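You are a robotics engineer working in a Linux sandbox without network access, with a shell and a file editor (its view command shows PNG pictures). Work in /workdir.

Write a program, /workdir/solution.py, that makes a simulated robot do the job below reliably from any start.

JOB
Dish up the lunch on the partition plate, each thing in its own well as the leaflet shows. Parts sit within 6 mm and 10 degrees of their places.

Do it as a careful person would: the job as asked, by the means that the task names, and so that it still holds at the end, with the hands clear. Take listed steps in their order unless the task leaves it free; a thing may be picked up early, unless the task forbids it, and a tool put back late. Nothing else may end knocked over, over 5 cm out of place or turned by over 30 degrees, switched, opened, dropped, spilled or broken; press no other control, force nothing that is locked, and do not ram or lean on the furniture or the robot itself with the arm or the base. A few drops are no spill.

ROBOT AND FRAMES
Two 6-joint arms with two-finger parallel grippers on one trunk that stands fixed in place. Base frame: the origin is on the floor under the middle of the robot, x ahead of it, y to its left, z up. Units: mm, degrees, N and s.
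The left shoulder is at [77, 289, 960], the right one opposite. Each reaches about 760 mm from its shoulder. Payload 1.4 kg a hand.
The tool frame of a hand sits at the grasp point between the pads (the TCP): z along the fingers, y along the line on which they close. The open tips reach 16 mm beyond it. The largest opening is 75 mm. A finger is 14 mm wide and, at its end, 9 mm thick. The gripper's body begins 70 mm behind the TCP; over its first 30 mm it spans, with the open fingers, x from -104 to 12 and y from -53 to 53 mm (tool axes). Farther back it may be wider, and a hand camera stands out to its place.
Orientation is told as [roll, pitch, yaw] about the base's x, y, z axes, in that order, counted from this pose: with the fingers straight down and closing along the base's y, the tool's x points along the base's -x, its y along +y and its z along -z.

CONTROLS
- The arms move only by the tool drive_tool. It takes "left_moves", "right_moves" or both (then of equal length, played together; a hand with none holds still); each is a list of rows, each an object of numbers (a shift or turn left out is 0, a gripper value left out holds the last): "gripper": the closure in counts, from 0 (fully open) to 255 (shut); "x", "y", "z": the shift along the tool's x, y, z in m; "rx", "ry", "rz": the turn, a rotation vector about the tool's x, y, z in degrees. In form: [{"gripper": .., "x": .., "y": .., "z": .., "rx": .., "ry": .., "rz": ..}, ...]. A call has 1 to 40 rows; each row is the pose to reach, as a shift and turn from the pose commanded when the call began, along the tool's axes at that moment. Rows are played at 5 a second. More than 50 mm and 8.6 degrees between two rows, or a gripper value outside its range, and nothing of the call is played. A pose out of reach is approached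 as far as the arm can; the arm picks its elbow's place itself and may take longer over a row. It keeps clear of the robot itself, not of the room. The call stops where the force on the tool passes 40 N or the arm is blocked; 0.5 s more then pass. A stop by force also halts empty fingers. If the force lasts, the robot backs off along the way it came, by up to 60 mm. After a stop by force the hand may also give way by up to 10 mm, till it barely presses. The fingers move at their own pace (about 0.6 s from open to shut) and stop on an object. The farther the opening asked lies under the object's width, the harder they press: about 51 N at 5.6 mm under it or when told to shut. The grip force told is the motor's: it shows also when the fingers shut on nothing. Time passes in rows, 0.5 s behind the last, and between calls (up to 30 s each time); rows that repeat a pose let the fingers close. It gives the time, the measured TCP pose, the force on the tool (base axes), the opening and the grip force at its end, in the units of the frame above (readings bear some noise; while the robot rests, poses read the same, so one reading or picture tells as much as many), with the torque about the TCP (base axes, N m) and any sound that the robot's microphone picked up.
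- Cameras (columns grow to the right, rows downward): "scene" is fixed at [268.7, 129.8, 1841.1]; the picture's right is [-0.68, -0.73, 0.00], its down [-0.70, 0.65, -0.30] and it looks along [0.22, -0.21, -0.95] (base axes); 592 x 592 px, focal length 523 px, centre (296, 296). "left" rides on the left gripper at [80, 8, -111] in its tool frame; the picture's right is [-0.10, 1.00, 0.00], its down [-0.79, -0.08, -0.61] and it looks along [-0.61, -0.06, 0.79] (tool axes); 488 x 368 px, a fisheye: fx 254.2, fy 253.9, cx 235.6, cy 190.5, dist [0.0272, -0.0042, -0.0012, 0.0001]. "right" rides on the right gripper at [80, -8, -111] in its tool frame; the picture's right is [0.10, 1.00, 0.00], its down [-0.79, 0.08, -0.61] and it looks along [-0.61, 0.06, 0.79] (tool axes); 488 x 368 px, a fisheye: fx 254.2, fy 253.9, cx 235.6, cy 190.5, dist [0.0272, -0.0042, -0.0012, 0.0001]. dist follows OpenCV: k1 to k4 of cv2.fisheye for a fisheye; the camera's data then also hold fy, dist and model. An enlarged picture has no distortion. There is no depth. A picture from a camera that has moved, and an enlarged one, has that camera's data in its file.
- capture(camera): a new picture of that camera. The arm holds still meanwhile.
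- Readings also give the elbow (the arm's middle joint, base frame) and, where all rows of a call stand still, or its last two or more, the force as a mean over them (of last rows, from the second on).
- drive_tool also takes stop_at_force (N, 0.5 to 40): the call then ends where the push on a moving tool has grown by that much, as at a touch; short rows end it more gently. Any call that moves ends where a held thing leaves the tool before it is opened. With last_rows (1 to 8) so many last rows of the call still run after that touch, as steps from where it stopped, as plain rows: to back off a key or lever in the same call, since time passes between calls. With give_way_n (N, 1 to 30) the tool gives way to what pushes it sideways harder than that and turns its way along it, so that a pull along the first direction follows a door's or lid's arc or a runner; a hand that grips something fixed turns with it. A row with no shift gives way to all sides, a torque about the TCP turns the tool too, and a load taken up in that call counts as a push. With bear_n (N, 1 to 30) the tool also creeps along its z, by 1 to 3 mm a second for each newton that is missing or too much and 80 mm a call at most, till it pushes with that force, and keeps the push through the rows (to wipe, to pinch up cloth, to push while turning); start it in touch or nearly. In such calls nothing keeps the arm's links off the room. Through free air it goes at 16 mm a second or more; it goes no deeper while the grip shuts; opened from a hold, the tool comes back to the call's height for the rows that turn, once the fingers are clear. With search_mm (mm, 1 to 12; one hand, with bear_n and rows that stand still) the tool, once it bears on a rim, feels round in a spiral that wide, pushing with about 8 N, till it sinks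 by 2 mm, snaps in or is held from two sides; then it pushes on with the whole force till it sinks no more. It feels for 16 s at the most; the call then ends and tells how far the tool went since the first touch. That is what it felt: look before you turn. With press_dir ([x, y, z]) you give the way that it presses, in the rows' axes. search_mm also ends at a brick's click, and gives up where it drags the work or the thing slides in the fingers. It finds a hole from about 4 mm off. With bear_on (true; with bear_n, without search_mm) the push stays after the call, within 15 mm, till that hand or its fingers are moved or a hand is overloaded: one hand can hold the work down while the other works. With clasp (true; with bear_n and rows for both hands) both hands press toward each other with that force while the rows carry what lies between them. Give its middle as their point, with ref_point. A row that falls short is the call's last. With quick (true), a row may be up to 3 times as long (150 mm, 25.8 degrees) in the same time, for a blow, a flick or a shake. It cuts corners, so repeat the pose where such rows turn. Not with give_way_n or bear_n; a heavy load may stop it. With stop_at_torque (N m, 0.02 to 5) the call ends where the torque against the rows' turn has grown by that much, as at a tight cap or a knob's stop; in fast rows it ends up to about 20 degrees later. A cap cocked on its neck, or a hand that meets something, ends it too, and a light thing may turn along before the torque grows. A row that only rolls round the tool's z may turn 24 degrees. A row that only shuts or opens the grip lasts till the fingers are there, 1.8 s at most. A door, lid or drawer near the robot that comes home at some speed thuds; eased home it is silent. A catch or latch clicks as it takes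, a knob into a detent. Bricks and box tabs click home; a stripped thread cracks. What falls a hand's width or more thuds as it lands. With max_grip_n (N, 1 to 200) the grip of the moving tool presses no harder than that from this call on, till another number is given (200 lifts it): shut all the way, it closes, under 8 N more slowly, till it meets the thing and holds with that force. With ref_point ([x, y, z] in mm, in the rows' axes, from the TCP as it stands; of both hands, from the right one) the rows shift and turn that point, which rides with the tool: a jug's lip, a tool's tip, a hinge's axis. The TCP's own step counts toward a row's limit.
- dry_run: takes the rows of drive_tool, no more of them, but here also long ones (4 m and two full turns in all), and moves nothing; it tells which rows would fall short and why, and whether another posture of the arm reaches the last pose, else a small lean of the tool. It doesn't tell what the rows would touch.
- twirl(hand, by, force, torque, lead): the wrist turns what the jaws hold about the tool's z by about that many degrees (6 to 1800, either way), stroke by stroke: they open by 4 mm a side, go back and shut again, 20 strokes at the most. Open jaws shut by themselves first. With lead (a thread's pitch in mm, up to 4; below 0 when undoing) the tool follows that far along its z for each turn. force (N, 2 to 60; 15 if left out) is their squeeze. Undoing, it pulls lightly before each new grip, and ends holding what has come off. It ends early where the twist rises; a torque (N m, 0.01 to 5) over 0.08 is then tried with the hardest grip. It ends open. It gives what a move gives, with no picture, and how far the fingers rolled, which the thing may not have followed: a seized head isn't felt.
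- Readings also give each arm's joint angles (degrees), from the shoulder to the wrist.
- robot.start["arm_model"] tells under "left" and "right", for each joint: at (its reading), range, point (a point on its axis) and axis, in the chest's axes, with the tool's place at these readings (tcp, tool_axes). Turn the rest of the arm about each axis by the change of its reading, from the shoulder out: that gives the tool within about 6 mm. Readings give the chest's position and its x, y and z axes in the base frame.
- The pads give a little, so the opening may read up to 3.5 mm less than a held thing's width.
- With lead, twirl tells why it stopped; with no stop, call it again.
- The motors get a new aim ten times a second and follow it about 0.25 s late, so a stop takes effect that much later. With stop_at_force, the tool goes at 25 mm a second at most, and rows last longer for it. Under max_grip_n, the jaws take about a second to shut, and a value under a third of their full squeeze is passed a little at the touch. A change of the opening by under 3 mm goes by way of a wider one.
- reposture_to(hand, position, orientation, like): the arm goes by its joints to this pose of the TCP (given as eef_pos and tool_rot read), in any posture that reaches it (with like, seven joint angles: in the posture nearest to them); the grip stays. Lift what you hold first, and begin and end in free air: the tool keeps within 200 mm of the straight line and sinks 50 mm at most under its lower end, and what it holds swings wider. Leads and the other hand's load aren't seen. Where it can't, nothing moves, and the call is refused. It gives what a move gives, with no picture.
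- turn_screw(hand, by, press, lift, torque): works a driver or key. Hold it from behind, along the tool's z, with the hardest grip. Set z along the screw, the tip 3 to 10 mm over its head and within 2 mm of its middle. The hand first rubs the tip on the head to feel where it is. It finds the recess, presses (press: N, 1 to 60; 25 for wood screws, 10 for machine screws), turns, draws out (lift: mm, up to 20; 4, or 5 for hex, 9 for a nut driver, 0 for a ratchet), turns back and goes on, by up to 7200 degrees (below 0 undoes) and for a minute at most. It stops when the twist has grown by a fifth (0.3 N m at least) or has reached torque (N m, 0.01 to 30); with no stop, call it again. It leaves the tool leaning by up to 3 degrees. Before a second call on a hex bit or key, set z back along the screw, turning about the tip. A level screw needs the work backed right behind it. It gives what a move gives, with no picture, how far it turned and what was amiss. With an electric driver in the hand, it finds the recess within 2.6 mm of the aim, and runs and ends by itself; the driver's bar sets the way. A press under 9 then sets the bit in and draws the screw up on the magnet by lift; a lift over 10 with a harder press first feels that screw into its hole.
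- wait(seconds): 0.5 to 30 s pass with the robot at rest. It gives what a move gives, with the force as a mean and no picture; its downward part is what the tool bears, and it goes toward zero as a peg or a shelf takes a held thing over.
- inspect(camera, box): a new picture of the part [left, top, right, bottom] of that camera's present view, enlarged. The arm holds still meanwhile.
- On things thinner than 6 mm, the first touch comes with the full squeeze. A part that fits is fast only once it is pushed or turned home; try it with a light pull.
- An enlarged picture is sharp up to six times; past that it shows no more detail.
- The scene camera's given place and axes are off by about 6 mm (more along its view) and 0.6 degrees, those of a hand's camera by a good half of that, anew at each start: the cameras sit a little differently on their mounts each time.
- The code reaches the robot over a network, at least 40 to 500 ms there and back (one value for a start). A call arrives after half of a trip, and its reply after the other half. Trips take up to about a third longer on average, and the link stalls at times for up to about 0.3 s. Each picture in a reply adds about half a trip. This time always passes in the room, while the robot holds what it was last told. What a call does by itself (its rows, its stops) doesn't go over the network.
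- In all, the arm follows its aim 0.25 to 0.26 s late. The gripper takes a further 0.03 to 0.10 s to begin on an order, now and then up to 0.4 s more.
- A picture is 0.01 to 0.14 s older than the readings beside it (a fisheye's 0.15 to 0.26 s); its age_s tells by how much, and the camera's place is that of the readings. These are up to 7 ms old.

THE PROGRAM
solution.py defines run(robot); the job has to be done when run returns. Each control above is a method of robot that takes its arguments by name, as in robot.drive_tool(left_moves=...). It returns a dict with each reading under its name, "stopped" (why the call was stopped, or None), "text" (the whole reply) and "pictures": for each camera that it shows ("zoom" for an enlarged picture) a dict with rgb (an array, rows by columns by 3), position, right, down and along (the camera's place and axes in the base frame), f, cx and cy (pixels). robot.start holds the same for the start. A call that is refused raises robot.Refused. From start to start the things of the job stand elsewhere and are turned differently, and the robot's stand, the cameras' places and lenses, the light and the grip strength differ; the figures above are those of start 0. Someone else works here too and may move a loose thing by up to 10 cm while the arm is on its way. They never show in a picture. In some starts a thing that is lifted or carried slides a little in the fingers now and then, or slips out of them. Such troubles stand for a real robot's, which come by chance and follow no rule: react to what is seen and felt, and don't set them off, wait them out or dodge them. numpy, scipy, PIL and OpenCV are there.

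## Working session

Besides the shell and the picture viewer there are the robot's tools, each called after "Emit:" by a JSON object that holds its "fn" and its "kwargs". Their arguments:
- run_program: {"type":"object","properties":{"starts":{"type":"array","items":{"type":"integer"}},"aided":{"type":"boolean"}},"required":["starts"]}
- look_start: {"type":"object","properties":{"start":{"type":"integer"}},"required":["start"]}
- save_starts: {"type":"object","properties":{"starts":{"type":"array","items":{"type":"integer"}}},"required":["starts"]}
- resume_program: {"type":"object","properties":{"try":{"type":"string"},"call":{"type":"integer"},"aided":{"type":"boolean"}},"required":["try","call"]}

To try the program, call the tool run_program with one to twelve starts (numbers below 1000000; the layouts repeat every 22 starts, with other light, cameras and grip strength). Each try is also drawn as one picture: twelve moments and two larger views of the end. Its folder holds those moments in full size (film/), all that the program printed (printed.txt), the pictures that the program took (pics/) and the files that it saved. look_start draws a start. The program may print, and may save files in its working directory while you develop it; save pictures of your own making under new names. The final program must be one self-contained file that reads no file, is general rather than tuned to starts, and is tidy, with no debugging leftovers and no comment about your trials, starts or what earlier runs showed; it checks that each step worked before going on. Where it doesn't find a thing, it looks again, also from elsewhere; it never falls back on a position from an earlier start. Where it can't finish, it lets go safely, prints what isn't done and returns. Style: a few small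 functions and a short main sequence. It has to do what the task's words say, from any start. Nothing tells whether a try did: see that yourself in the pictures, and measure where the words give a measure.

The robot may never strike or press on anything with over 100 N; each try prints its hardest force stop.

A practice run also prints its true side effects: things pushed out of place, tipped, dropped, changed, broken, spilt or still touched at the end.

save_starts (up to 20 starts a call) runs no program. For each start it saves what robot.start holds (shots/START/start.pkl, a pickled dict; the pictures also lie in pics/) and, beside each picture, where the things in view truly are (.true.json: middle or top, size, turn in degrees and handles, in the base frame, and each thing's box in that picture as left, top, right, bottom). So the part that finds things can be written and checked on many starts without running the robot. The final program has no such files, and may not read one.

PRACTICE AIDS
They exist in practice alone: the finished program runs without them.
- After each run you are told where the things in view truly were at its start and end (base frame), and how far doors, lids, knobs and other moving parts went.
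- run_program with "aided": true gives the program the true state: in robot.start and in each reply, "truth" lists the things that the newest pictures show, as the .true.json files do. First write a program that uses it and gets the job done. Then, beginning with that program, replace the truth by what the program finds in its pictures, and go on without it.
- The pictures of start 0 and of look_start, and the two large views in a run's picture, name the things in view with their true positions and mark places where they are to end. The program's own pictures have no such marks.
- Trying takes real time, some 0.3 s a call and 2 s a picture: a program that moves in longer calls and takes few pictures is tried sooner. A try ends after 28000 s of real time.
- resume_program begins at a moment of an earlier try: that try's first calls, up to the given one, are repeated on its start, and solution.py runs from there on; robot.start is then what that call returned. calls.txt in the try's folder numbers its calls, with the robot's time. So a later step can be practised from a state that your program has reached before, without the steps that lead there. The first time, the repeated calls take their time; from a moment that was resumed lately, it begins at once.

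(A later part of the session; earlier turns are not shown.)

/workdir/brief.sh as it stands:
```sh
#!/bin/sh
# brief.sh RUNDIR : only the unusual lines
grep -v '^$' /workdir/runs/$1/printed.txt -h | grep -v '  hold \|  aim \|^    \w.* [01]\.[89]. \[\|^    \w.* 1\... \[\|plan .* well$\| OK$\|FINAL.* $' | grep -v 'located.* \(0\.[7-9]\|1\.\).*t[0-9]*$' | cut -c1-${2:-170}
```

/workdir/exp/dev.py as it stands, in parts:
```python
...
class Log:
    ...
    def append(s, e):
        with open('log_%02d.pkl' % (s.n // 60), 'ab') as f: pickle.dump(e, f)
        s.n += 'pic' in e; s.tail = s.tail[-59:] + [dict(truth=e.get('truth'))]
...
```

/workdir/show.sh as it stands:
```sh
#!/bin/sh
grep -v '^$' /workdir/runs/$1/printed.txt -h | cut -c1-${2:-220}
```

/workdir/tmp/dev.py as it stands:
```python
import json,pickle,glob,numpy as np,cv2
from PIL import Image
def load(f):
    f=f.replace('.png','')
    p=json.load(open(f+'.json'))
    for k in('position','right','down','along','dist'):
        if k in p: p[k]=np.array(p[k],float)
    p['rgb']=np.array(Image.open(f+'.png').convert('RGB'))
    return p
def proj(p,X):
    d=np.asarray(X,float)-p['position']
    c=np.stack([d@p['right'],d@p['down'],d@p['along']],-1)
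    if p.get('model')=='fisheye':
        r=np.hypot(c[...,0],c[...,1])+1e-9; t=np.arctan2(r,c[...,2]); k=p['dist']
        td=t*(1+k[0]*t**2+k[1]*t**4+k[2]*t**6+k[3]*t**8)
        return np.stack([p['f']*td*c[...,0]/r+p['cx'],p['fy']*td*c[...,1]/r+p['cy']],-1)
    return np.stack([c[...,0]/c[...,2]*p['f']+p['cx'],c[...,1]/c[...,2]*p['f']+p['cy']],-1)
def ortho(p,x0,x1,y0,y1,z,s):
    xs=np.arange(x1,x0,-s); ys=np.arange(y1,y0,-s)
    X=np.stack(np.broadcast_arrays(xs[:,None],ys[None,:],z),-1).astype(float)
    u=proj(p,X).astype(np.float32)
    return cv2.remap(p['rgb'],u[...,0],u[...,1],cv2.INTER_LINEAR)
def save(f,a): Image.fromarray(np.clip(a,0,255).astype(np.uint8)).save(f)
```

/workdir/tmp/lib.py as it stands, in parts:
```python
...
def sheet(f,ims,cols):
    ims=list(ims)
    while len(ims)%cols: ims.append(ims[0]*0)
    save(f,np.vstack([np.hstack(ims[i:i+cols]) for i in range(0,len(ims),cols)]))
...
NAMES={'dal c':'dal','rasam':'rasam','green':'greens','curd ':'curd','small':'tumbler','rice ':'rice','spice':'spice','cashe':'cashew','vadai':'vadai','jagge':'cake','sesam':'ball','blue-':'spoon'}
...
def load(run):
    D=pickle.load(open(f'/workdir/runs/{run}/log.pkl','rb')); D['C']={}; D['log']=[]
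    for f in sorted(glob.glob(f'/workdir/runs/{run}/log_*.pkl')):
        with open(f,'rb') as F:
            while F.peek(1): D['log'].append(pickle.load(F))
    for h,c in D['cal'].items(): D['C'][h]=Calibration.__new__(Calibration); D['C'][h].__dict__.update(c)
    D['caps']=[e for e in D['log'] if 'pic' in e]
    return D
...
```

```bash
cd /workdir; ./brief.sh 017_start5 170 | head -60
```

```text
[68 184s] sweep
[68 184s] plate [388.5 119.7 764.    0.    0.    0.1] [('left', 13, array([-0.2, -0.4, -0.3,  0.3,  0.7,  0.2])), ('right', 14, array([ 0.4, -0.7, -0.2, -1.7, -1.2,  0.8]
    jaggery cake 0.77 [ 221.2 -267.1  757. ] t0 err [ 0.  -0.6  3. ] t17
[73 228s]   plan left [637.6 303.6 769.8] [  1.7 -36.   -1.4] rest [-3.2 34.7 13.2] -105
tumbler: stopped in row 40 (left hand): the held thing left the tool; the commanded pose is now the measured one
[93 282s]   not seen tumbler 0.37 [380.8 128.1 822.5] t84 err [14.1  0.7 43.6] t85
[106 345s]   not seen tumbler 0.29 [169.7 310.6 768.8] t85 err [-197.   183.    -9.9] t85
[139 421s] sweep
      !! 143 /locate ['left hand out of reach, approached as far as the arm can: row 23 (row 23: the arm would meet the other arm; short by 2.0 mm and 5.0 degrees)']
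tumbler: row 1 steps farther than a row can; nothing moved
      !! 148 /locate ['left hand out of reach, approached as far as the arm can: row 23 (row 23: the arm would meet the other arm; short by 2.0 mm and 5.0 degrees)']
tumbler: row 1 steps farther than a row can; nothing moved
      !! 153 /locate ['left hand out of reach, approached as far as the arm can: row 23 (row 23: the arm would meet the other arm; short by 3.0 mm and 5.0 degrees)']
tumbler: row 1 steps farther than a row can; nothing moved
      !! 158 /locate ['left hand out of reach, approached as far as the arm can: row 23 (row 23: the arm would meet the other arm; short by 3.0 mm and 6.0 degrees)']
tumbler: row 1 steps farther than a row can; nothing moved
      !! 164 /locate ['left hand out of reach, approached as far as the arm can: row 23 (row 23: the arm would meet the other arm; short by 3.0 mm and 6.0 degrees)']
tumbler: row 1 steps farther than a row can; nothing moved
      !! 169 /locate ['left hand out of reach, approached as far as the arm can: row 23 (row 23: the arm would meet the other arm; short by 2.0 mm and 4.0 degrees)']
tumbler: row 1 steps farther than a row can; nothing moved
      !! 174 /locate ['left hand out of reach, approached as far as the arm can: row 23 (row 23: the arm would meet the other arm; short by 2.0 mm and 4.0 degrees)']
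tumbler: row 1 steps farther than a row can; nothing moved
      !! 179 /locate ['left hand out of reach, approached as far as the arm can: row 23 (row 23: the arm would meet the other arm; short by 3.0 mm and 5.0 degrees)']
tumbler: row 1 steps farther than a row can; nothing moved
curd cup: it is not where it was
      !! 324 /locate ['left hand out of reach, approached as far as the arm can: row 23 (row 23: the arm would meet the other arm; short by 3.0 mm and 5.0 degrees)']
tumbler: row 1 steps farther than a row can; nothing moved
      !! 329 /locate ['left hand out of reach, approached as far as the arm can: row 23 (row 23: the arm would meet the other arm; short by 2.0 mm and 4.0 degrees)']
tumbler: row 1 steps farther than a row can; nothing moved
      !! 334 /locate ['left hand out of reach, approached as far as the arm can: row 23 (row 23: the arm would meet the other arm; short by 2.0 mm and 4.0 degrees)']
tumbler: row 1 steps farther than a row can; nothing moved
      !! 339 /locate ['left hand out of reach, approached as far as the arm can: row 23 (row 23: the arm would meet the other arm; short by 2.0 mm and 4.0 degrees)']
tumbler: row 1 steps farther than a row can; nothing moved
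      !! 344 /locate ['left hand out of reach, approached as far as the arm can: row 23 (row 23: the arm would meet the other arm; short by 2.0 mm and 4.0 degrees)']
tumbler: row 1 steps farther than a row can; nothing moved
      !! 349 /locate ['left hand out of reach, approached as far as the arm can: row 23 (row 23: the arm would meet the other arm; short by 2.0 mm and 5.0 degrees)']
tumbler: row 1 steps farther than a row can; nothing moved
      !! 354 /locate ['left hand out of reach, approached as far as the arm can: row 23 (row 23: the arm would meet the other arm; short by 2.0 mm and 3.0 degrees)']
tumbler: row 1 steps farther than a row can; nothing moved
      !! 359 /locate ['left hand out of reach, approached as far as the arm can: row 23 (row 23: the arm would meet the other arm; short by 2.0 mm and 5.0 degrees)']
tumbler: row 1 steps farther than a row can; nothing moved
      !! 364 /locate ['left hand out of reach, approached as far as the arm can: row 23 (row 23: the arm would meet the other arm; short by 3.0 mm and 4.0 degrees)']
tumbler: row 1 steps farther than a row can; nothing moved
rice bowl: stopped in row 7 (left hand): the force on the tool changed by as much as was asked; the commanded pose now lies on the row's line, as far along as the tool go
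rice bowl: stopped in row 7 (left hand): the force on the tool changed by as much as was asked; the commanded pose now lies on the row's line, as far along as the tool go
rice bowl: stopped in row 6 (left hand): the force on the tool changed by as much as was asked; the commanded pose now lies on the row's line, as far along as the tool go
[454 1292s]   not seen rice bowl 0.40 [533.8 467.7 776.7] t0 err [ -5.1   0.1 -25.5] t28
[461 1312s]   not seen rice bowl 0.29 [532.6 469.8 779.1] t0 err [  5.8 -21.2 -19.3] t34
      !! 471 /locate/sweep ["right hand out of reach, approached as far as the arm can: row 9 (row 9: the arm can't take that pose from this posture; short by 28.0 mm and
      !! 475 /locate/sweep ["right hand out of reach, approached as far as the arm can: row 6 (row 6: the arm can't take that pose from this posture; short by 11.0 mm and
      !! 478 /locate/sweep ['right hand out of reach, approached as far as the arm can: row 6 (row 6: joint 4 at its end (1 is at the shoulder); short by 18.0 mm and 1.0 
      !! 481 /locate/sweep ['right hand out of reach, approached as far as the arm can: row 7 (row 7: joint 4 at its end (1 is at the shoulder); short by 10.0 mm and 1.0 
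      !! 486 /locate/sweep ['left hand out of reach, approached as far as the arm can: row 9 (row 9: joint 4 at its end (1 is at the shoulder); short by 29.0 mm and 0.0 d
      !! 488 /locate/sweep ['left hand out of reach, approached as far as the arm can: row 10 (row 10: joint 4 at its end (1 is at the shoulder); short by 31.0 mm and 1.0
      !! 490 /locate/sweep ["left hand out of reach, approached as far as the arm can: row 12 (row 12: the arm can't take that pose from this posture; short by 21.0 mm an
[499 1388s] sweep
[503 1408s] located rice bowl 0.97 [526.  489.8 798.6] t32 err [-1.2 -0.1 -0. ] t33 off [ 47.  132.8  24. ] NOT
[521 1441s]   HOLD? 0.47 2.6 [-12.4  46.6  42.7] 0.97 [507.1 366.3 814.8] t7 err [ -2.2  13.  -16.8] t25
rice bowl: stopped in row 9 (left hand): the held thing left the tool; the commanded pose is now the measured one
[529 1466s]   not seen rice bowl 0.00 [459.3 351.2 756.4] t5 err [-11.7   2.4 -46.4] t46
```

```bash
cd /workdir; ./brief.sh 017_start3 170 | head -50; for s in 0 12 13 14; do echo == $s; ./brief.sh 017_start$s 150 | grep -v "plate \[\|sweep$" | head -24; done
```

```text
[68 183s] sweep
[77 244s] plate [442.2  75.4 764.    0.    0.   -0.3] [('left', 14, array([ 0. , -0.5, -0.4, -3.2, -1.2, -2. ])), ('right', 14, array([ 0.2, -0.5,  0.3, -2.2, -1.3, -3.9]
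    curd cup 0.77 [442.7 342.9 765.4] t0 err [ 0.2  0.4 -3.6] t0
    sesame ball 0.60 [ 550.3 -149.7  761.1] t0 err [ 2.2  1.4 -4.9] t0
[83 266s]   plan left [700.4 238.7 768.4] [  1.6 -46.6  12. ] rest [-3.2 34.7 13.2] -105
[108 329s] located tumbler 0.80 [422.8  73.6 780.4] t86 err [-0.3  0.1 -0.2] t85 off [-118.6  143.1  -11.9] NOT
[175 479s]   not seen greens cup 0.00 [662.2 280.3 756.8] t0 err [15.7  0.1 -9.6] t32
[183 497s]   not seen greens cup 0.00 [662.2 280.3 756.8] t0 err [15.7  0.1 -9.6] t32
[217 557s] sweep
[222 573s]   not seen greens cup 0.00 [ 325.7 -146.3  759. ] t0 err [-320.8 -426.4   -7.4] t32
[229 592s]   not seen greens cup 0.00 [ 325.7 -146.3  759. ] t0 err [-320.8 -426.4   -7.4] t32
[263 656s] sweep
[268 673s]   not seen greens cup 0.00 [ 335.  -189.9  788.8] t0 err [-311.4 -470.    22.4] t32
[274 688s]   not seen greens cup 0.00 [ 335.  -189.9  788.8] t0 err [-311.4 -470.    22.4] t32
[307 744s] sweep
[307 744s] located greens cup None
[341 824s] located tumbler 0.83 [422.7  73.5 780.5] t86 err [-0.4  0.3 -0.1] t85 off [-118.7  143.3  -11.9] NOT
tumbler: it is not where it was
[351 863s] located tumbler 0.76 [423.3  78.3 780.9] t86 err [-0.1  2.8 -0.1] t85 off [-118.4  145.8  -11.9] NOT
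[525 1272s]   plan right [ 271.2 -198.1  771.4] [-0.9  6.7 -0.2] rest [-100.  -95.    0.] 0
[550 1331s] located vadai 1.04 [342.5 -17.7 773.7] t0 err [ 1.2  0.9 -0.9] t0 off [-126.  -228.9  -10.4] NOT
spoon: it is not where it was
spoon: stopped in row 1 (right hand): the force on the tool passed its limit at 40 N (the readings are from after the stop); the commanded pose is now the measured one
[686 1656s] located sesame ball 0.64 [ 550.6 -149.1  759.9] t0 err [ 2.1  2.  -5.3] t0
[720 1736s] inspected ['greens cup']
[754 1798s] sweep
[788 1856s] sweep
[822 1914s] sweep
[822 1914s] located greens cup None
Not done: the greens cup is not seen in its well.
[823 1920s] end, real 2595s cpu 273s rss 229
FINAL greens cup [100.1 209.5  -6.2] tilt 31  BAD
== 0
[87 292s]   plan left [749.5 231.9 769.7] [  2.3 -54.7   4.7] rest [-12.5  35.9  13.2] -90
[112 354s] located tumbler 0.58 [541.3 -30.5 779.9] t86 err [ 1.5 -1.2  0.8] t85 off [-99.9 142.8 -12. ] NOT
[153 459s]   HOLD? 0.00 55.0 [14.4  0.4 10.4] 0.94 [416.8 218.  793.5] t0 err [ 2.6 -1.3  0.7] t0
[157 470s]   HOLD? 0.00 54.7 [14.4  0.4 10.4] 0.94 [639.9  46.1 821.7] t1 err [2.9 0.6 0.1] t2
[160 474s]   HOLD? 0.00 54.7 [14.4  0.4 10.4] 0.94 [640.9  45.5 787.7] t1 err [ 2.1 -1.7  0.7] t2
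[183 528s]   HOLD? 0.00 55.9 [13.3  0.3 11.5] 1.01 [547.  239.9 790.2] t1 err [3.5 0.3 0.2] t1
[186 535s]   HOLD? 0.00 55.9 [13.3  0.3 11.5] 1.01 [640.6 -26.1 820.6] t1 err [-0.5 -4.2  0.2] t1
[189 538s]   HOLD? 0.00 55.9 [13.3  0.3 11.5] 1.01 [641.2 -29.6 789.7] t0 err [ 0.7 -1.2 -0.8] t1
[209 599s]   plan left [487.7 288.7 785.8] [ -0.   0. -40.] rest [-100.   95.    0.] 0
curd cup: stopped in row 14 (left hand): the held thing left the tool; the commanded pose is now the measured one
[232 654s]   plan left [488.3 259.9 786.1] [ -0.  -0. -90.] rest [-100.   95.    0.] 0
curd cup: stopped in row 12 (left hand): the held thing left the tool; the commanded pose is now the measured one
curd cup: stopped in row 1 (right hand): the arm was blocked; the commanded pose is now the measured one
[290 792s]   HOLD? 0.00 55.4 [12.8  0.3 11.5] 0.96 [484.6 210.5 789. ] t1 err [-1.4  6.1  1. ] t1
[292 801s]   HOLD? 0.00 55.4 [12.8  0.3 11.5] 0.96 [ 640.5 -104.   822.7] t1 err [ 1.4  1.6 -2.3] t1
[294 803s]   HOLD? 0.00 55.4 [12.8  0.3 11.5] 0.96 [ 645.5 -101.   787.2] t0 err [ 0.3  0.4 -1.3] t0
[306 839s] located tumbler 0.81 [541.1 -28.9 780.4] t86 err [ 0.1 -0.5  0.9] t85 off [-101.2  143.5  -11.8] NOT
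[349 949s]   HOLD? 0.53 1.9 [23.7 47.3 35.3] 1.00 [525.8 -20.5 818.9] t2 err [ 1.8 -2.8  1.9] t3
[629 1633s] inspected ['dal cup', 'rasam cup', 'tumbler', 'vadai', 'jaggery cake']
[655 1734s] end, real 2340s cpu 273s rss 229
== 12
    jaggery cake 0.62 [ 388.7 -230.6  762.3] t7 err [ 0.1 -5.9  4.3] t0
[389 981s]   plan right [ 224.8 -233.6  768.9] [-1.3  4.5  9.4] rest [-100.  -95.    0.] 0
[410 1027s] located vadai 1.01 [286.3 -68.5 773.6] t0 err [ 0.   0.4 -0.5] t0 off [-126.6 -228.2  -10. ] NOT
[561 1402s] inspected []
[562 1414s] end, real 2051s cpu 220s rss 229
== 13
[513 1307s] inspected []
[514 1317s] end, real 1901s cpu 204s rss 229
== 14
    jaggery cake 0.78 [ 405.9 -473.8  751.8] t20 err [ 2.5 -1.8 -3.2] t19
[147 387s]   HOLD? 0.00 55.6 [13.   0.4 11.1] 1.03 [495.8 235.1 790.6] t1 err [-0.5  0.3  0.9] t1
[150 394s]   HOLD? 0.00 55.6 [13.   0.4 11.1] 1.03 [588.7 -26.5 821.9] t1 err [-1.  -0.5 -0.5] t1
[153 398s]   HOLD? 0.00 55.6 [13.   0.4 11.1] 1.03 [589.  -30.4 788.3] t0 err [ 0.3  0.2 -0.1] t0
[180 456s]   HOLD? 0.00 55.7 [13.8 -0.1 10.4] 0.97 [374.2 362.6 793.9] t0 err [1.9 0.2 2.1] t0
[184 469s]   HOLD? 0.00 55.1 [13.8 -0.1 10.4] 0.97 [589.6 -98.3 822. ] t1 err [-3.1 -1.4 -0. ] t1
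[187 472s]   HOLD? 0.00 55.1 [13.8 -0.1 10.4] 0.97 [ 589.3 -103.2  789.8] t0 err [-0.4 -1.1  1.2] t1
rice bowl: stopped in row 8 (left hand): the held thing left the tool; the commanded pose is now the measured one
[319 771s]   HOLD? 0.00 56.0 [ 8.9 -0.2 11.3] 0.96 [ 584.4 -469.3  781.7] t22 err [ 1.2 -1.7 -0.1] t23
[321 779s]   HOLD? 0.00 56.0 [ 8.9 -0.2 11.3] 0.96 [ 441.8 -167.3  815.6] t0 err [1.6 1.7 2.5] t1
[323 781s]   HOLD? 0.00 56.0 [ 8.9 -0.2 11.3] 0.96 [ 441.8 -163.8  784.5] t0 err [ 0.3  0.7 -0.1] t0
[472 1166s]   HOLD? 0.54 11.0 [-7.7  3.7 26.1] 1.17 [378.7 -32.4 786.5] t0 err [-4.   1.2  1.9] t4
[546 1328s] inspected ['vadai', 'jaggery cake']
[557 1370s] end, real 1986s cpu 217s rss 227
```

View /workdir/runs/017_start5/film.png

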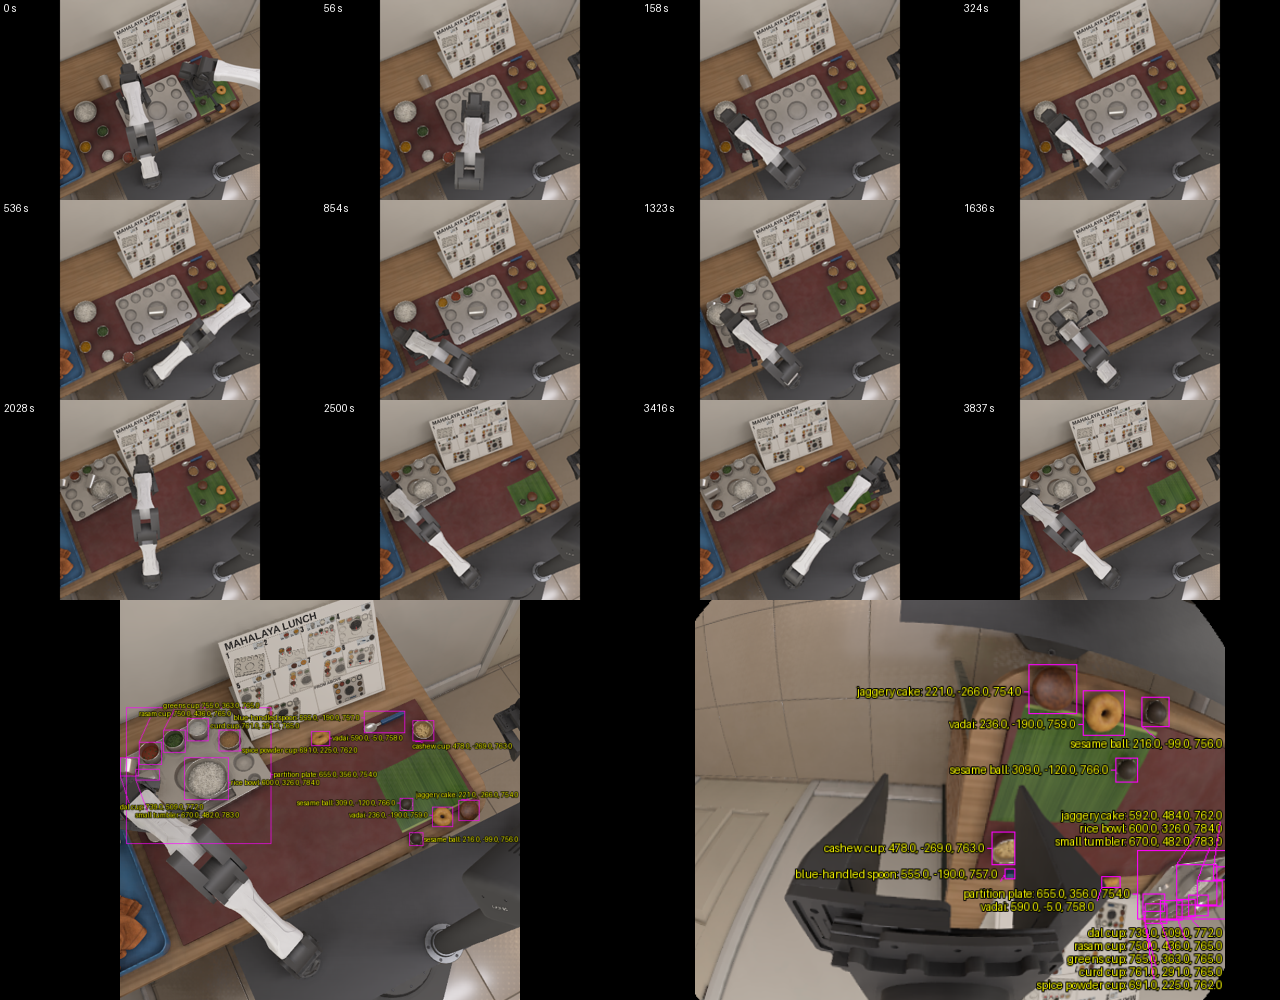

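```bash
cd /workdir; cat tmp/t28.py; cat > tmp/t77.py <<'EOF'
# true moves of things by call
exec(open('tmp/lib.py').read())
D=load(sys.argv[1]); keys=sys.argv[2].split(','); last={}
for e in D['caps']:
    for t in e['truth']:
        k=NAMES.get(t['name'][:5],'plate')
        if k in keys and not any(norm(np.array(t['centre'])-c)<4 for c in last.get(k,[])[-(2 if k in('vadai','cake','ball') else 1):]):
            last.setdefault(k,[]).append(np.array(t['centre'])); print(e['call'],e['stage'],k,t['centre'],'yaw',t['yaw'],'tilt',t['tilt'])
EOF
python3 tmp/t77.py 017_start5 plate,tumbler,rice | head -50
```

```text
exec(open('tmp/lib.py').read())
D=load(sys.argv[1]); a,b=map(int,sys.argv[2:4])
for e in D['log']:
    if a<=e['call']<=b:
        if 'pic' in e: print(e['call'],e['stage'],'capture'); continue
        h=[k for k in e['kw'] if 'moves' in k][0][:-6]; r=e['r']; rows=e['kw'][h+'_moves']
        print(e['call'],e['stage'],h,len(rows),'g',rows[0].get('gripper'),{k:v for k,v in e['kw'].items() if 'moves' not in k},'t%.1f'%r['clock'],r[h+'_eef_pos'],r[h+'_tool_rot'],'F',r[h+'_contact_force'],'w',r[h+'_grip_width'],r[h+'_grasp_force'],(r['stopped'] or '')[:70])
3 /survey plate [390.0, 120.0, 757.0] yaw -90.0 tilt 0
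3 /survey tumbler [643.0, 303.0, 765.0] yaw -69.0 tilt 85
3 /survey rice [529.0, 458.0, 771.0] yaw 11.0 tilt 0
9 /survey plate [410.0, 120.0, 745.0] yaw -90.0 tilt 0
11 /survey plate [390.0, 120.0, 757.0] yaw -90.0 tilt 0
11 /survey plate [410.0, 120.0, 745.0] yaw -90.0 tilt 0
12 /survey plate [390.0, 120.0, 757.0] yaw -90.0 tilt 0
12 /survey plate [410.0, 120.0, 745.0] yaw -90.0 tilt 0
14 /survey plate [390.0, 120.0, 757.0] yaw -90.0 tilt 0
18 /survey plate [410.0, 120.0, 745.0] yaw -90.0 tilt 0
21 /survey plate [390.0, 120.0, 757.0] yaw -90.0 tilt 0
23 /survey plate [410.0, 120.0, 745.0] yaw -90.0 tilt 0
25 /survey plate [390.0, 120.0, 757.0] yaw -90.0 tilt 0
25 /survey plate [410.0, 120.0, 745.0] yaw -90.0 tilt 0
27 /survey plate [390.0, 120.0, 757.0] yaw -90.0 tilt 0
29 /survey plate [410.0, 120.0, 745.0] yaw -90.0 tilt 0
31 /survey plate [390.0, 120.0, 757.0] yaw -90.0 tilt 0
33 /survey plate [410.0, 120.0, 745.0] yaw -90.0 tilt 0
35 /survey plate [390.0, 120.0, 757.0] yaw -90.0 tilt 0
51 /survey/sweep plate [410.0, 120.0, 745.0] yaw -90.0 tilt 0
54 /survey/sweep plate [390.0, 120.0, 757.0] yaw -90.0 tilt 0Traceback (most recent call last):
  File "/workdir/tmp/t77.py", line 8, in <module>
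    last.setdefault(k,[]).append(np.array(t['centre'])); print(e['call'],e['stage'],k,t['centre'],'yaw',t['yaw'],'tilt',t['tilt'])
                                                                                                        ~^^^^^^^
KeyError: 'yaw'
```

```bash
cd /workdir; sed -i "s/k=NAMES.get(t\['name'\]\[:5\],'plate')/k=NAMES.get(t['name'][:5],'plate' if 'plate' in t['name'] else '')/" tmp/t77.py; python3 tmp/t77.py 017_start5 plate,tumbler,rice | head -24; ./show.sh 017_start5 260 | grep -n "rice" | head -12
```

```text
3 /survey plate [390.0, 120.0, 757.0] yaw -90.0 tilt 0
3 /survey tumbler [643.0, 303.0, 765.0] yaw -69.0 tilt 85
3 /survey rice [529.0, 458.0, 771.0] yaw 11.0 tilt 0
84 /pick tumbler [641.0, 304.0, 786.0] yaw -71.0 tilt 86
89 /recover tumbler [368.0, 128.0, 779.0] yaw -29.0 tilt 85
116 /locate/sweep plate [722.0, -48.0, 873.0] yaw -85.0 tilt 0
118 /locate/sweep plate [390.0, 120.0, 757.0] yaw -90.0 tilt 0
382 /pick rice [508.0, 457.0, 805.0] yaw 14.0 tilt 7
385 /put tumbler [376.0, 125.0, 779.0] yaw -36.0 tilt 85
385 /put rice [389.0, 110.0, 833.0] yaw 14.0 tilt 5
394 /recover rice [534.0, 466.0, 771.0] yaw 14.0 tilt 0
409 /pick rice [516.0, 466.0, 803.0] yaw 21.0 tilt 7
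412 /put tumbler [372.0, 113.0, 782.0] yaw -29.0 tilt 90
412 /put rice [375.0, 125.0, 828.0] yaw 20.0 tilt 8
421 /recover tumbler [380.0, 111.0, 779.0] yaw -166.0 tilt 85
421 /recover rice [541.0, 469.0, 771.0] yaw 20.0 tilt 0
437 /pick rice [523.0, 466.0, 806.0] yaw 23.0 tilt 7
440 /put rice [390.0, 128.0, 835.0] yaw 25.0 tilt 7
449 /recover plate [497.0, 356.0, 757.0] yaw -88.0 tilt 0
449 /recover tumbler [485.0, 348.0, 780.0] yaw -172.0 tilt 85
449 /recover rice [539.0, 468.0, 803.0] yaw 24.0 tilt 28
460 /locate rice [528.0, 490.0, 799.0] yaw 54.0 tilt 34
470 /locate/sweep plate [726.0, -48.0, 873.0] yaw -86.0 tilt 0
472 /locate/sweep plate [497.0, 356.0, 757.0] yaw -88.0 tilt 0
8:    rice bowl 1.06 [528.6 458.  769.3] t0 err [ 1.7  0.1 -1.7] t0
91:[370 1092s] located rice bowl 1.04 [527.4 458.7 770.5] t0 err [ 0.6  0.2 -0.5] t0
96:rice bowl: stopped in row 7 (left hand): the force on the tool changed by as much as was asked; the commanded pose now lies on the row's line, as far along as the tool got
97:[398 1158s] located rice bowl 1.07 [532.9 466.1 770.8] t0 err [ 0.6  1.2 -0.2] t0
102:rice bowl: stopped in row 7 (left hand): the force on the tool changed by as much as was asked; the commanded pose now lies on the row's line, as far along as the tool got
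103:[426 1223s] located rice bowl 1.05 [539.4 468.7 771. ] t0 err [-0.4  1.   0. ] t0
108:rice bowl: stopped in row 6 (left hand): the force on the tool changed by as much as was asked; the commanded pose now lies on the row's line, as far along as the tool got
109:[454 1292s]   not seen rice bowl 0.40 [533.8 467.7 776.7] t0 err [ -5.1   0.1 -25.5] t28
110:[461 1312s]   not seen rice bowl 0.29 [532.6 469.8 779.1] t0 err [  5.8 -21.2 -19.3] t34
119:[503 1408s] located rice bowl 0.97 [526.  489.8 798.6] t32 err [-1.2 -0.1 -0. ] t33 off [ 47.  132.8  24. ] NOT
125:rice bowl: stopped in row 9 (left hand): the held thing left the tool; the commanded pose is now the measured one
126:[529 1466s]   not seen rice bowl 0.00 [459.3 351.2 756.4] t5 err [-11.7   2.4 -46.4] t46
```

```bash
cd /workdir; export OMP_NUM_THREADS=1; python3 tmp/t28.py 017_start5 85 92 | cut -c1-210; python3 tmp/t28.py 017_start5 139 144 | cut -c1-200; cat > tmp/t78.py <<'EOF'
exec(open('tmp/lib.py').read())
D=load(sys.argv[1]); calls=list(map(int,sys.argv[2].split(',')))
sheet('tmp/o.png',[e['pic']['rgb'] for e in D['caps'] if e['call'] in calls],3)
EOF
python3 - <<'EOF'
exec(open('/workdir/tmp/lib.py').read())
D=load('017_start5'); print([(e['call'],e['stage'][-7:]) for e in D['caps'] if 86<e['call']<146])
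EOF
```

```text
85 /pick capture
86 /put left 40 g None {} t262.9 [378.9, 121.1, 833.1] [0.0, -34.3, -103.9] F [-1.6, 0.2, 0.9] w 22.2 0.0 stopped in row 40 (left hand): the held thing left the tool; the comma
87 /recover left 5 g None {} t264.6 [379.4, 120.2, 862.9] [0.1, -34.3, -104.0] F [0.1, -0.6, 0.3] w 0.0 40.2 
88 /recover left 32 g 0 {} t272.0 [380.2, 59.2, 930.6] [-1.0, -10.5, -9.7] F [-0.4, -0.1, 0.1] w 75.1 0.1 
89 /recover capture
90 /locate left 11 g 0 {} t275.6 [383.9, 116.2, 894.3] [-4.0, -3.7, 10.7] F [0.5, -0.5, -0.1] w 75.1 0.2 
91 /locate capture
92 /locate left 25 g 0 {} t281.9 [375.4, 96.6, 869.8] [-0.3, -1.0, -69.1] F [-0.9, 1.0, 0.9] w 75.1 0.0 
139 /locate/sweep capture
140 /locate left 40 g 0 {} t451.1 [165.3, -240.6, 878.1] [-25.3, -26.3, -32.3] F [0.2, -0.7, 1.4] w 75.1 0.0 
141 /locate left 1 g 0 {} t452.0 [165.3, -240.5, 878.0] [-25.3, -26.2, -32.3] F [0.3, 1.2, 0.5] w 75.1 0.1 
142 /locate capture
143 /locate left 40 g 0 {} t458.1 [162.3, -216.6, 959.2] [1.8, -27.0, -82.5] F [0.2, -1.6, -0.3] w 75.1 0.1 
144 /recover left 25 g 0 {} t464.1 [381.7, 56.5, 932.2] [-0.6, -10.5, -10.4] F [0.2, 0.9, -0.1] w 75.1 0.1 
[(89, 'recover'), (91, '/locate'), (93, '/locate'), (95, '/locate'), (96, '/locate'), (98, '/locate'), (100, '/locate'), (104, '/locate'), (106, '/locate'), (108, 'e/sweep'), (110, 'e/sweep'), (112, 'e/sweep'), (114, 'e/sweep'), (116, 'e/sweep'), (118, 'e/sweep'), (120, 'e/sweep'), (122, 'e/sweep'), (125, 'e/sweep'), (127, 'e/sweep'), (129, 'e/sweep'), (131, 'e/sweep'), (133, 'e/sweep'), (135, 'e/sweep'), (137, 'e/sweep'), (139, 'e/sweep'), (142, '/locate'), (145, 'recover')]
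```

```bash
cd /workdir; export OMP_NUM_THREADS=1; python3 tmp/t78.py 017_start5 89,91,93,96,104,142
```

```text
(no output)
```

View /workdir/tmp/o.png

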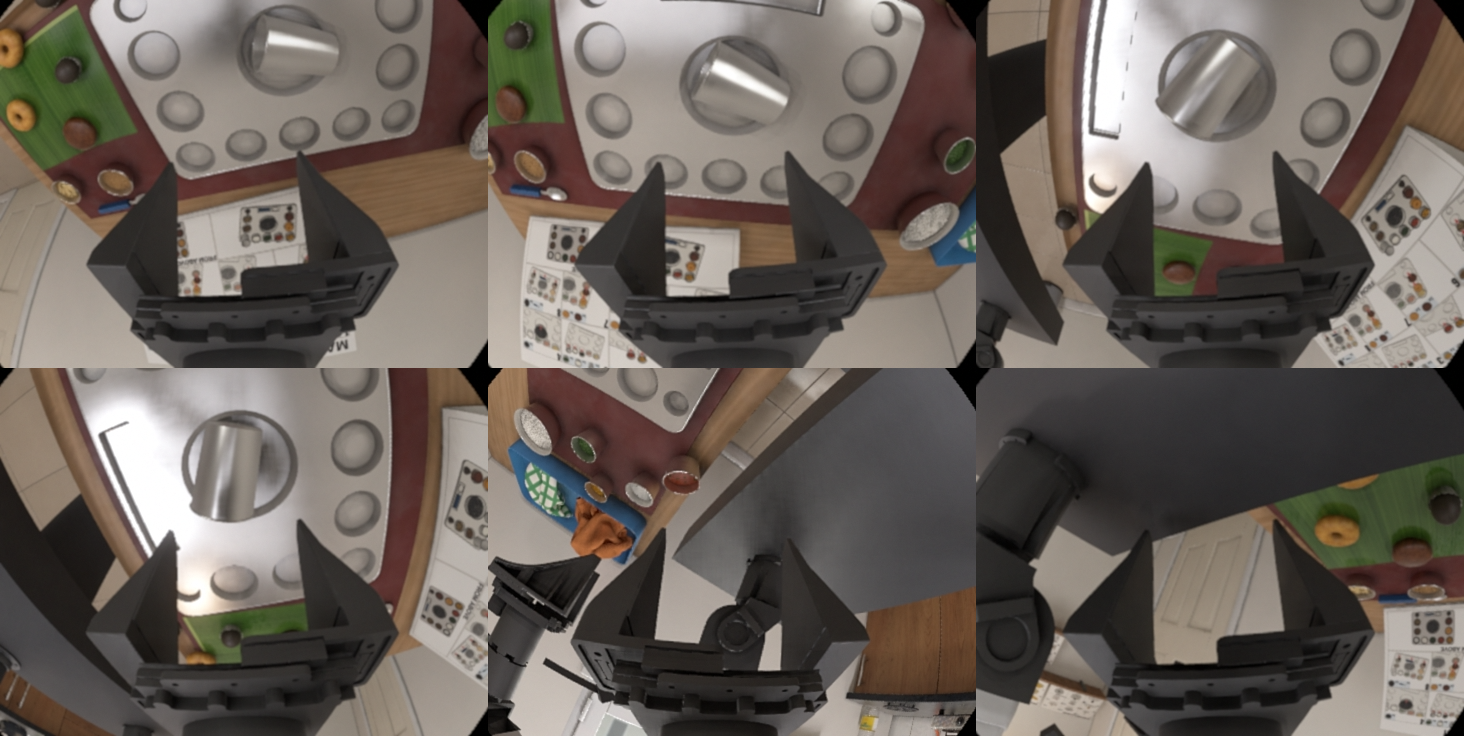

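```bash
cd /workdir; wc -l src/*.py; cat build.sh; ls; ls tmp | head -150
```

```text
  151 src/a_geometry.py
  242 src/b_view.py
  127 src/c_plate.py
  239 src/d_things.py
  164 src/e_plan.py
  129 src/f_arm.py
  252 src/g_table.py
  182 src/h_job.py
 1486 total
#!/bin/sh
# ./build.sh        -> final solution.py ;  ./build.sh dev [extra.py] -> with logging
cd /workdir; cat src/*.py > solution.py
if [ "$1" = dev ]; then cat exp/dev.py $2 >> solution.py; fi
python3 -c "import ast;ast.parse(open('solution.py').read())" && wc -l solution.py
brief.sh
build.sh
exp
pics
runs
shots
show.sh
solution.py
src
start0
tmp
a.png
b.png
bench.py
cal.py
cal0.pkl
cal11.pkl
cal2.bak
cal2.pkl
cal6.pkl
cal7.pkl
cal9.pkl
col.pkl
cr.py
dev.py
e1.py
e2.py
e3.py
e4.py
e5.py
e6.py
e7.py
ed.py
fitp.py
g.py
holds.pkl
hv.py
hv0.png
hv11.png
hv2.png
hv6.png
hv7.png
hv9.png
k_ball.png
k_cake.png
k_cup.png
k_dish.png
k_rice.png
k_spoon.png
k_tumbler.png
k_vadai.png
lib.py
m0.png
m12.png
m18.png
m6.png
mkhold.py
mkset.py
mont.py
mz.py
o.png
o.py
o.txt
o1
o1.png
o1.txt
o2
o2.txt
p1.py
pl.py
s0.pkl
s_ball.png
s_cake.png
s_spoon.png
sep.py
set.pkl
set_ball.pkl
shape.py
sight_015_start0.pkl
sight_015_start11.pkl
sight_015_start4.pkl
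sight_015_start6.pkl
sight_015_start7.pkl
sight_015_start9.pkl
src_bak_1740
src_v1
src_v2
sv.py
sv0.png
sv11.png
sv2.png
sv6.png
sv7.png
sv9.png
t1.py
t10.py
t11.py
t12.py
t13.py
t14.py
t15.py
t16.py
t2.py
t20.py
t21.py
t22.py
t23.py
t24.py
t25.py
t26.py
t27.py
t28.py
t29.py
t3.py
t30.py
t31.py
t32.py
t33.py
t34.py
t35.py
t36.py
t37.py
t38.py
t39.py
t4.py
t40.py
t41.py
t42.py
t43.py
t44.py
t45.py
t46.py
t47.py
t48.py
t49.py
t5.py
t50.py
t51.py
t52.py
t53.py
t54.py
t55.py
t56.py
t57.py
t58.py
t59.py
t6.py
t60.py
t61.py
t62.py
t63.py
t64.py
t65.py
t66.py
t67.py
t68.py
t69.py
t7.py
t70.py
t71.py
t72.py
```

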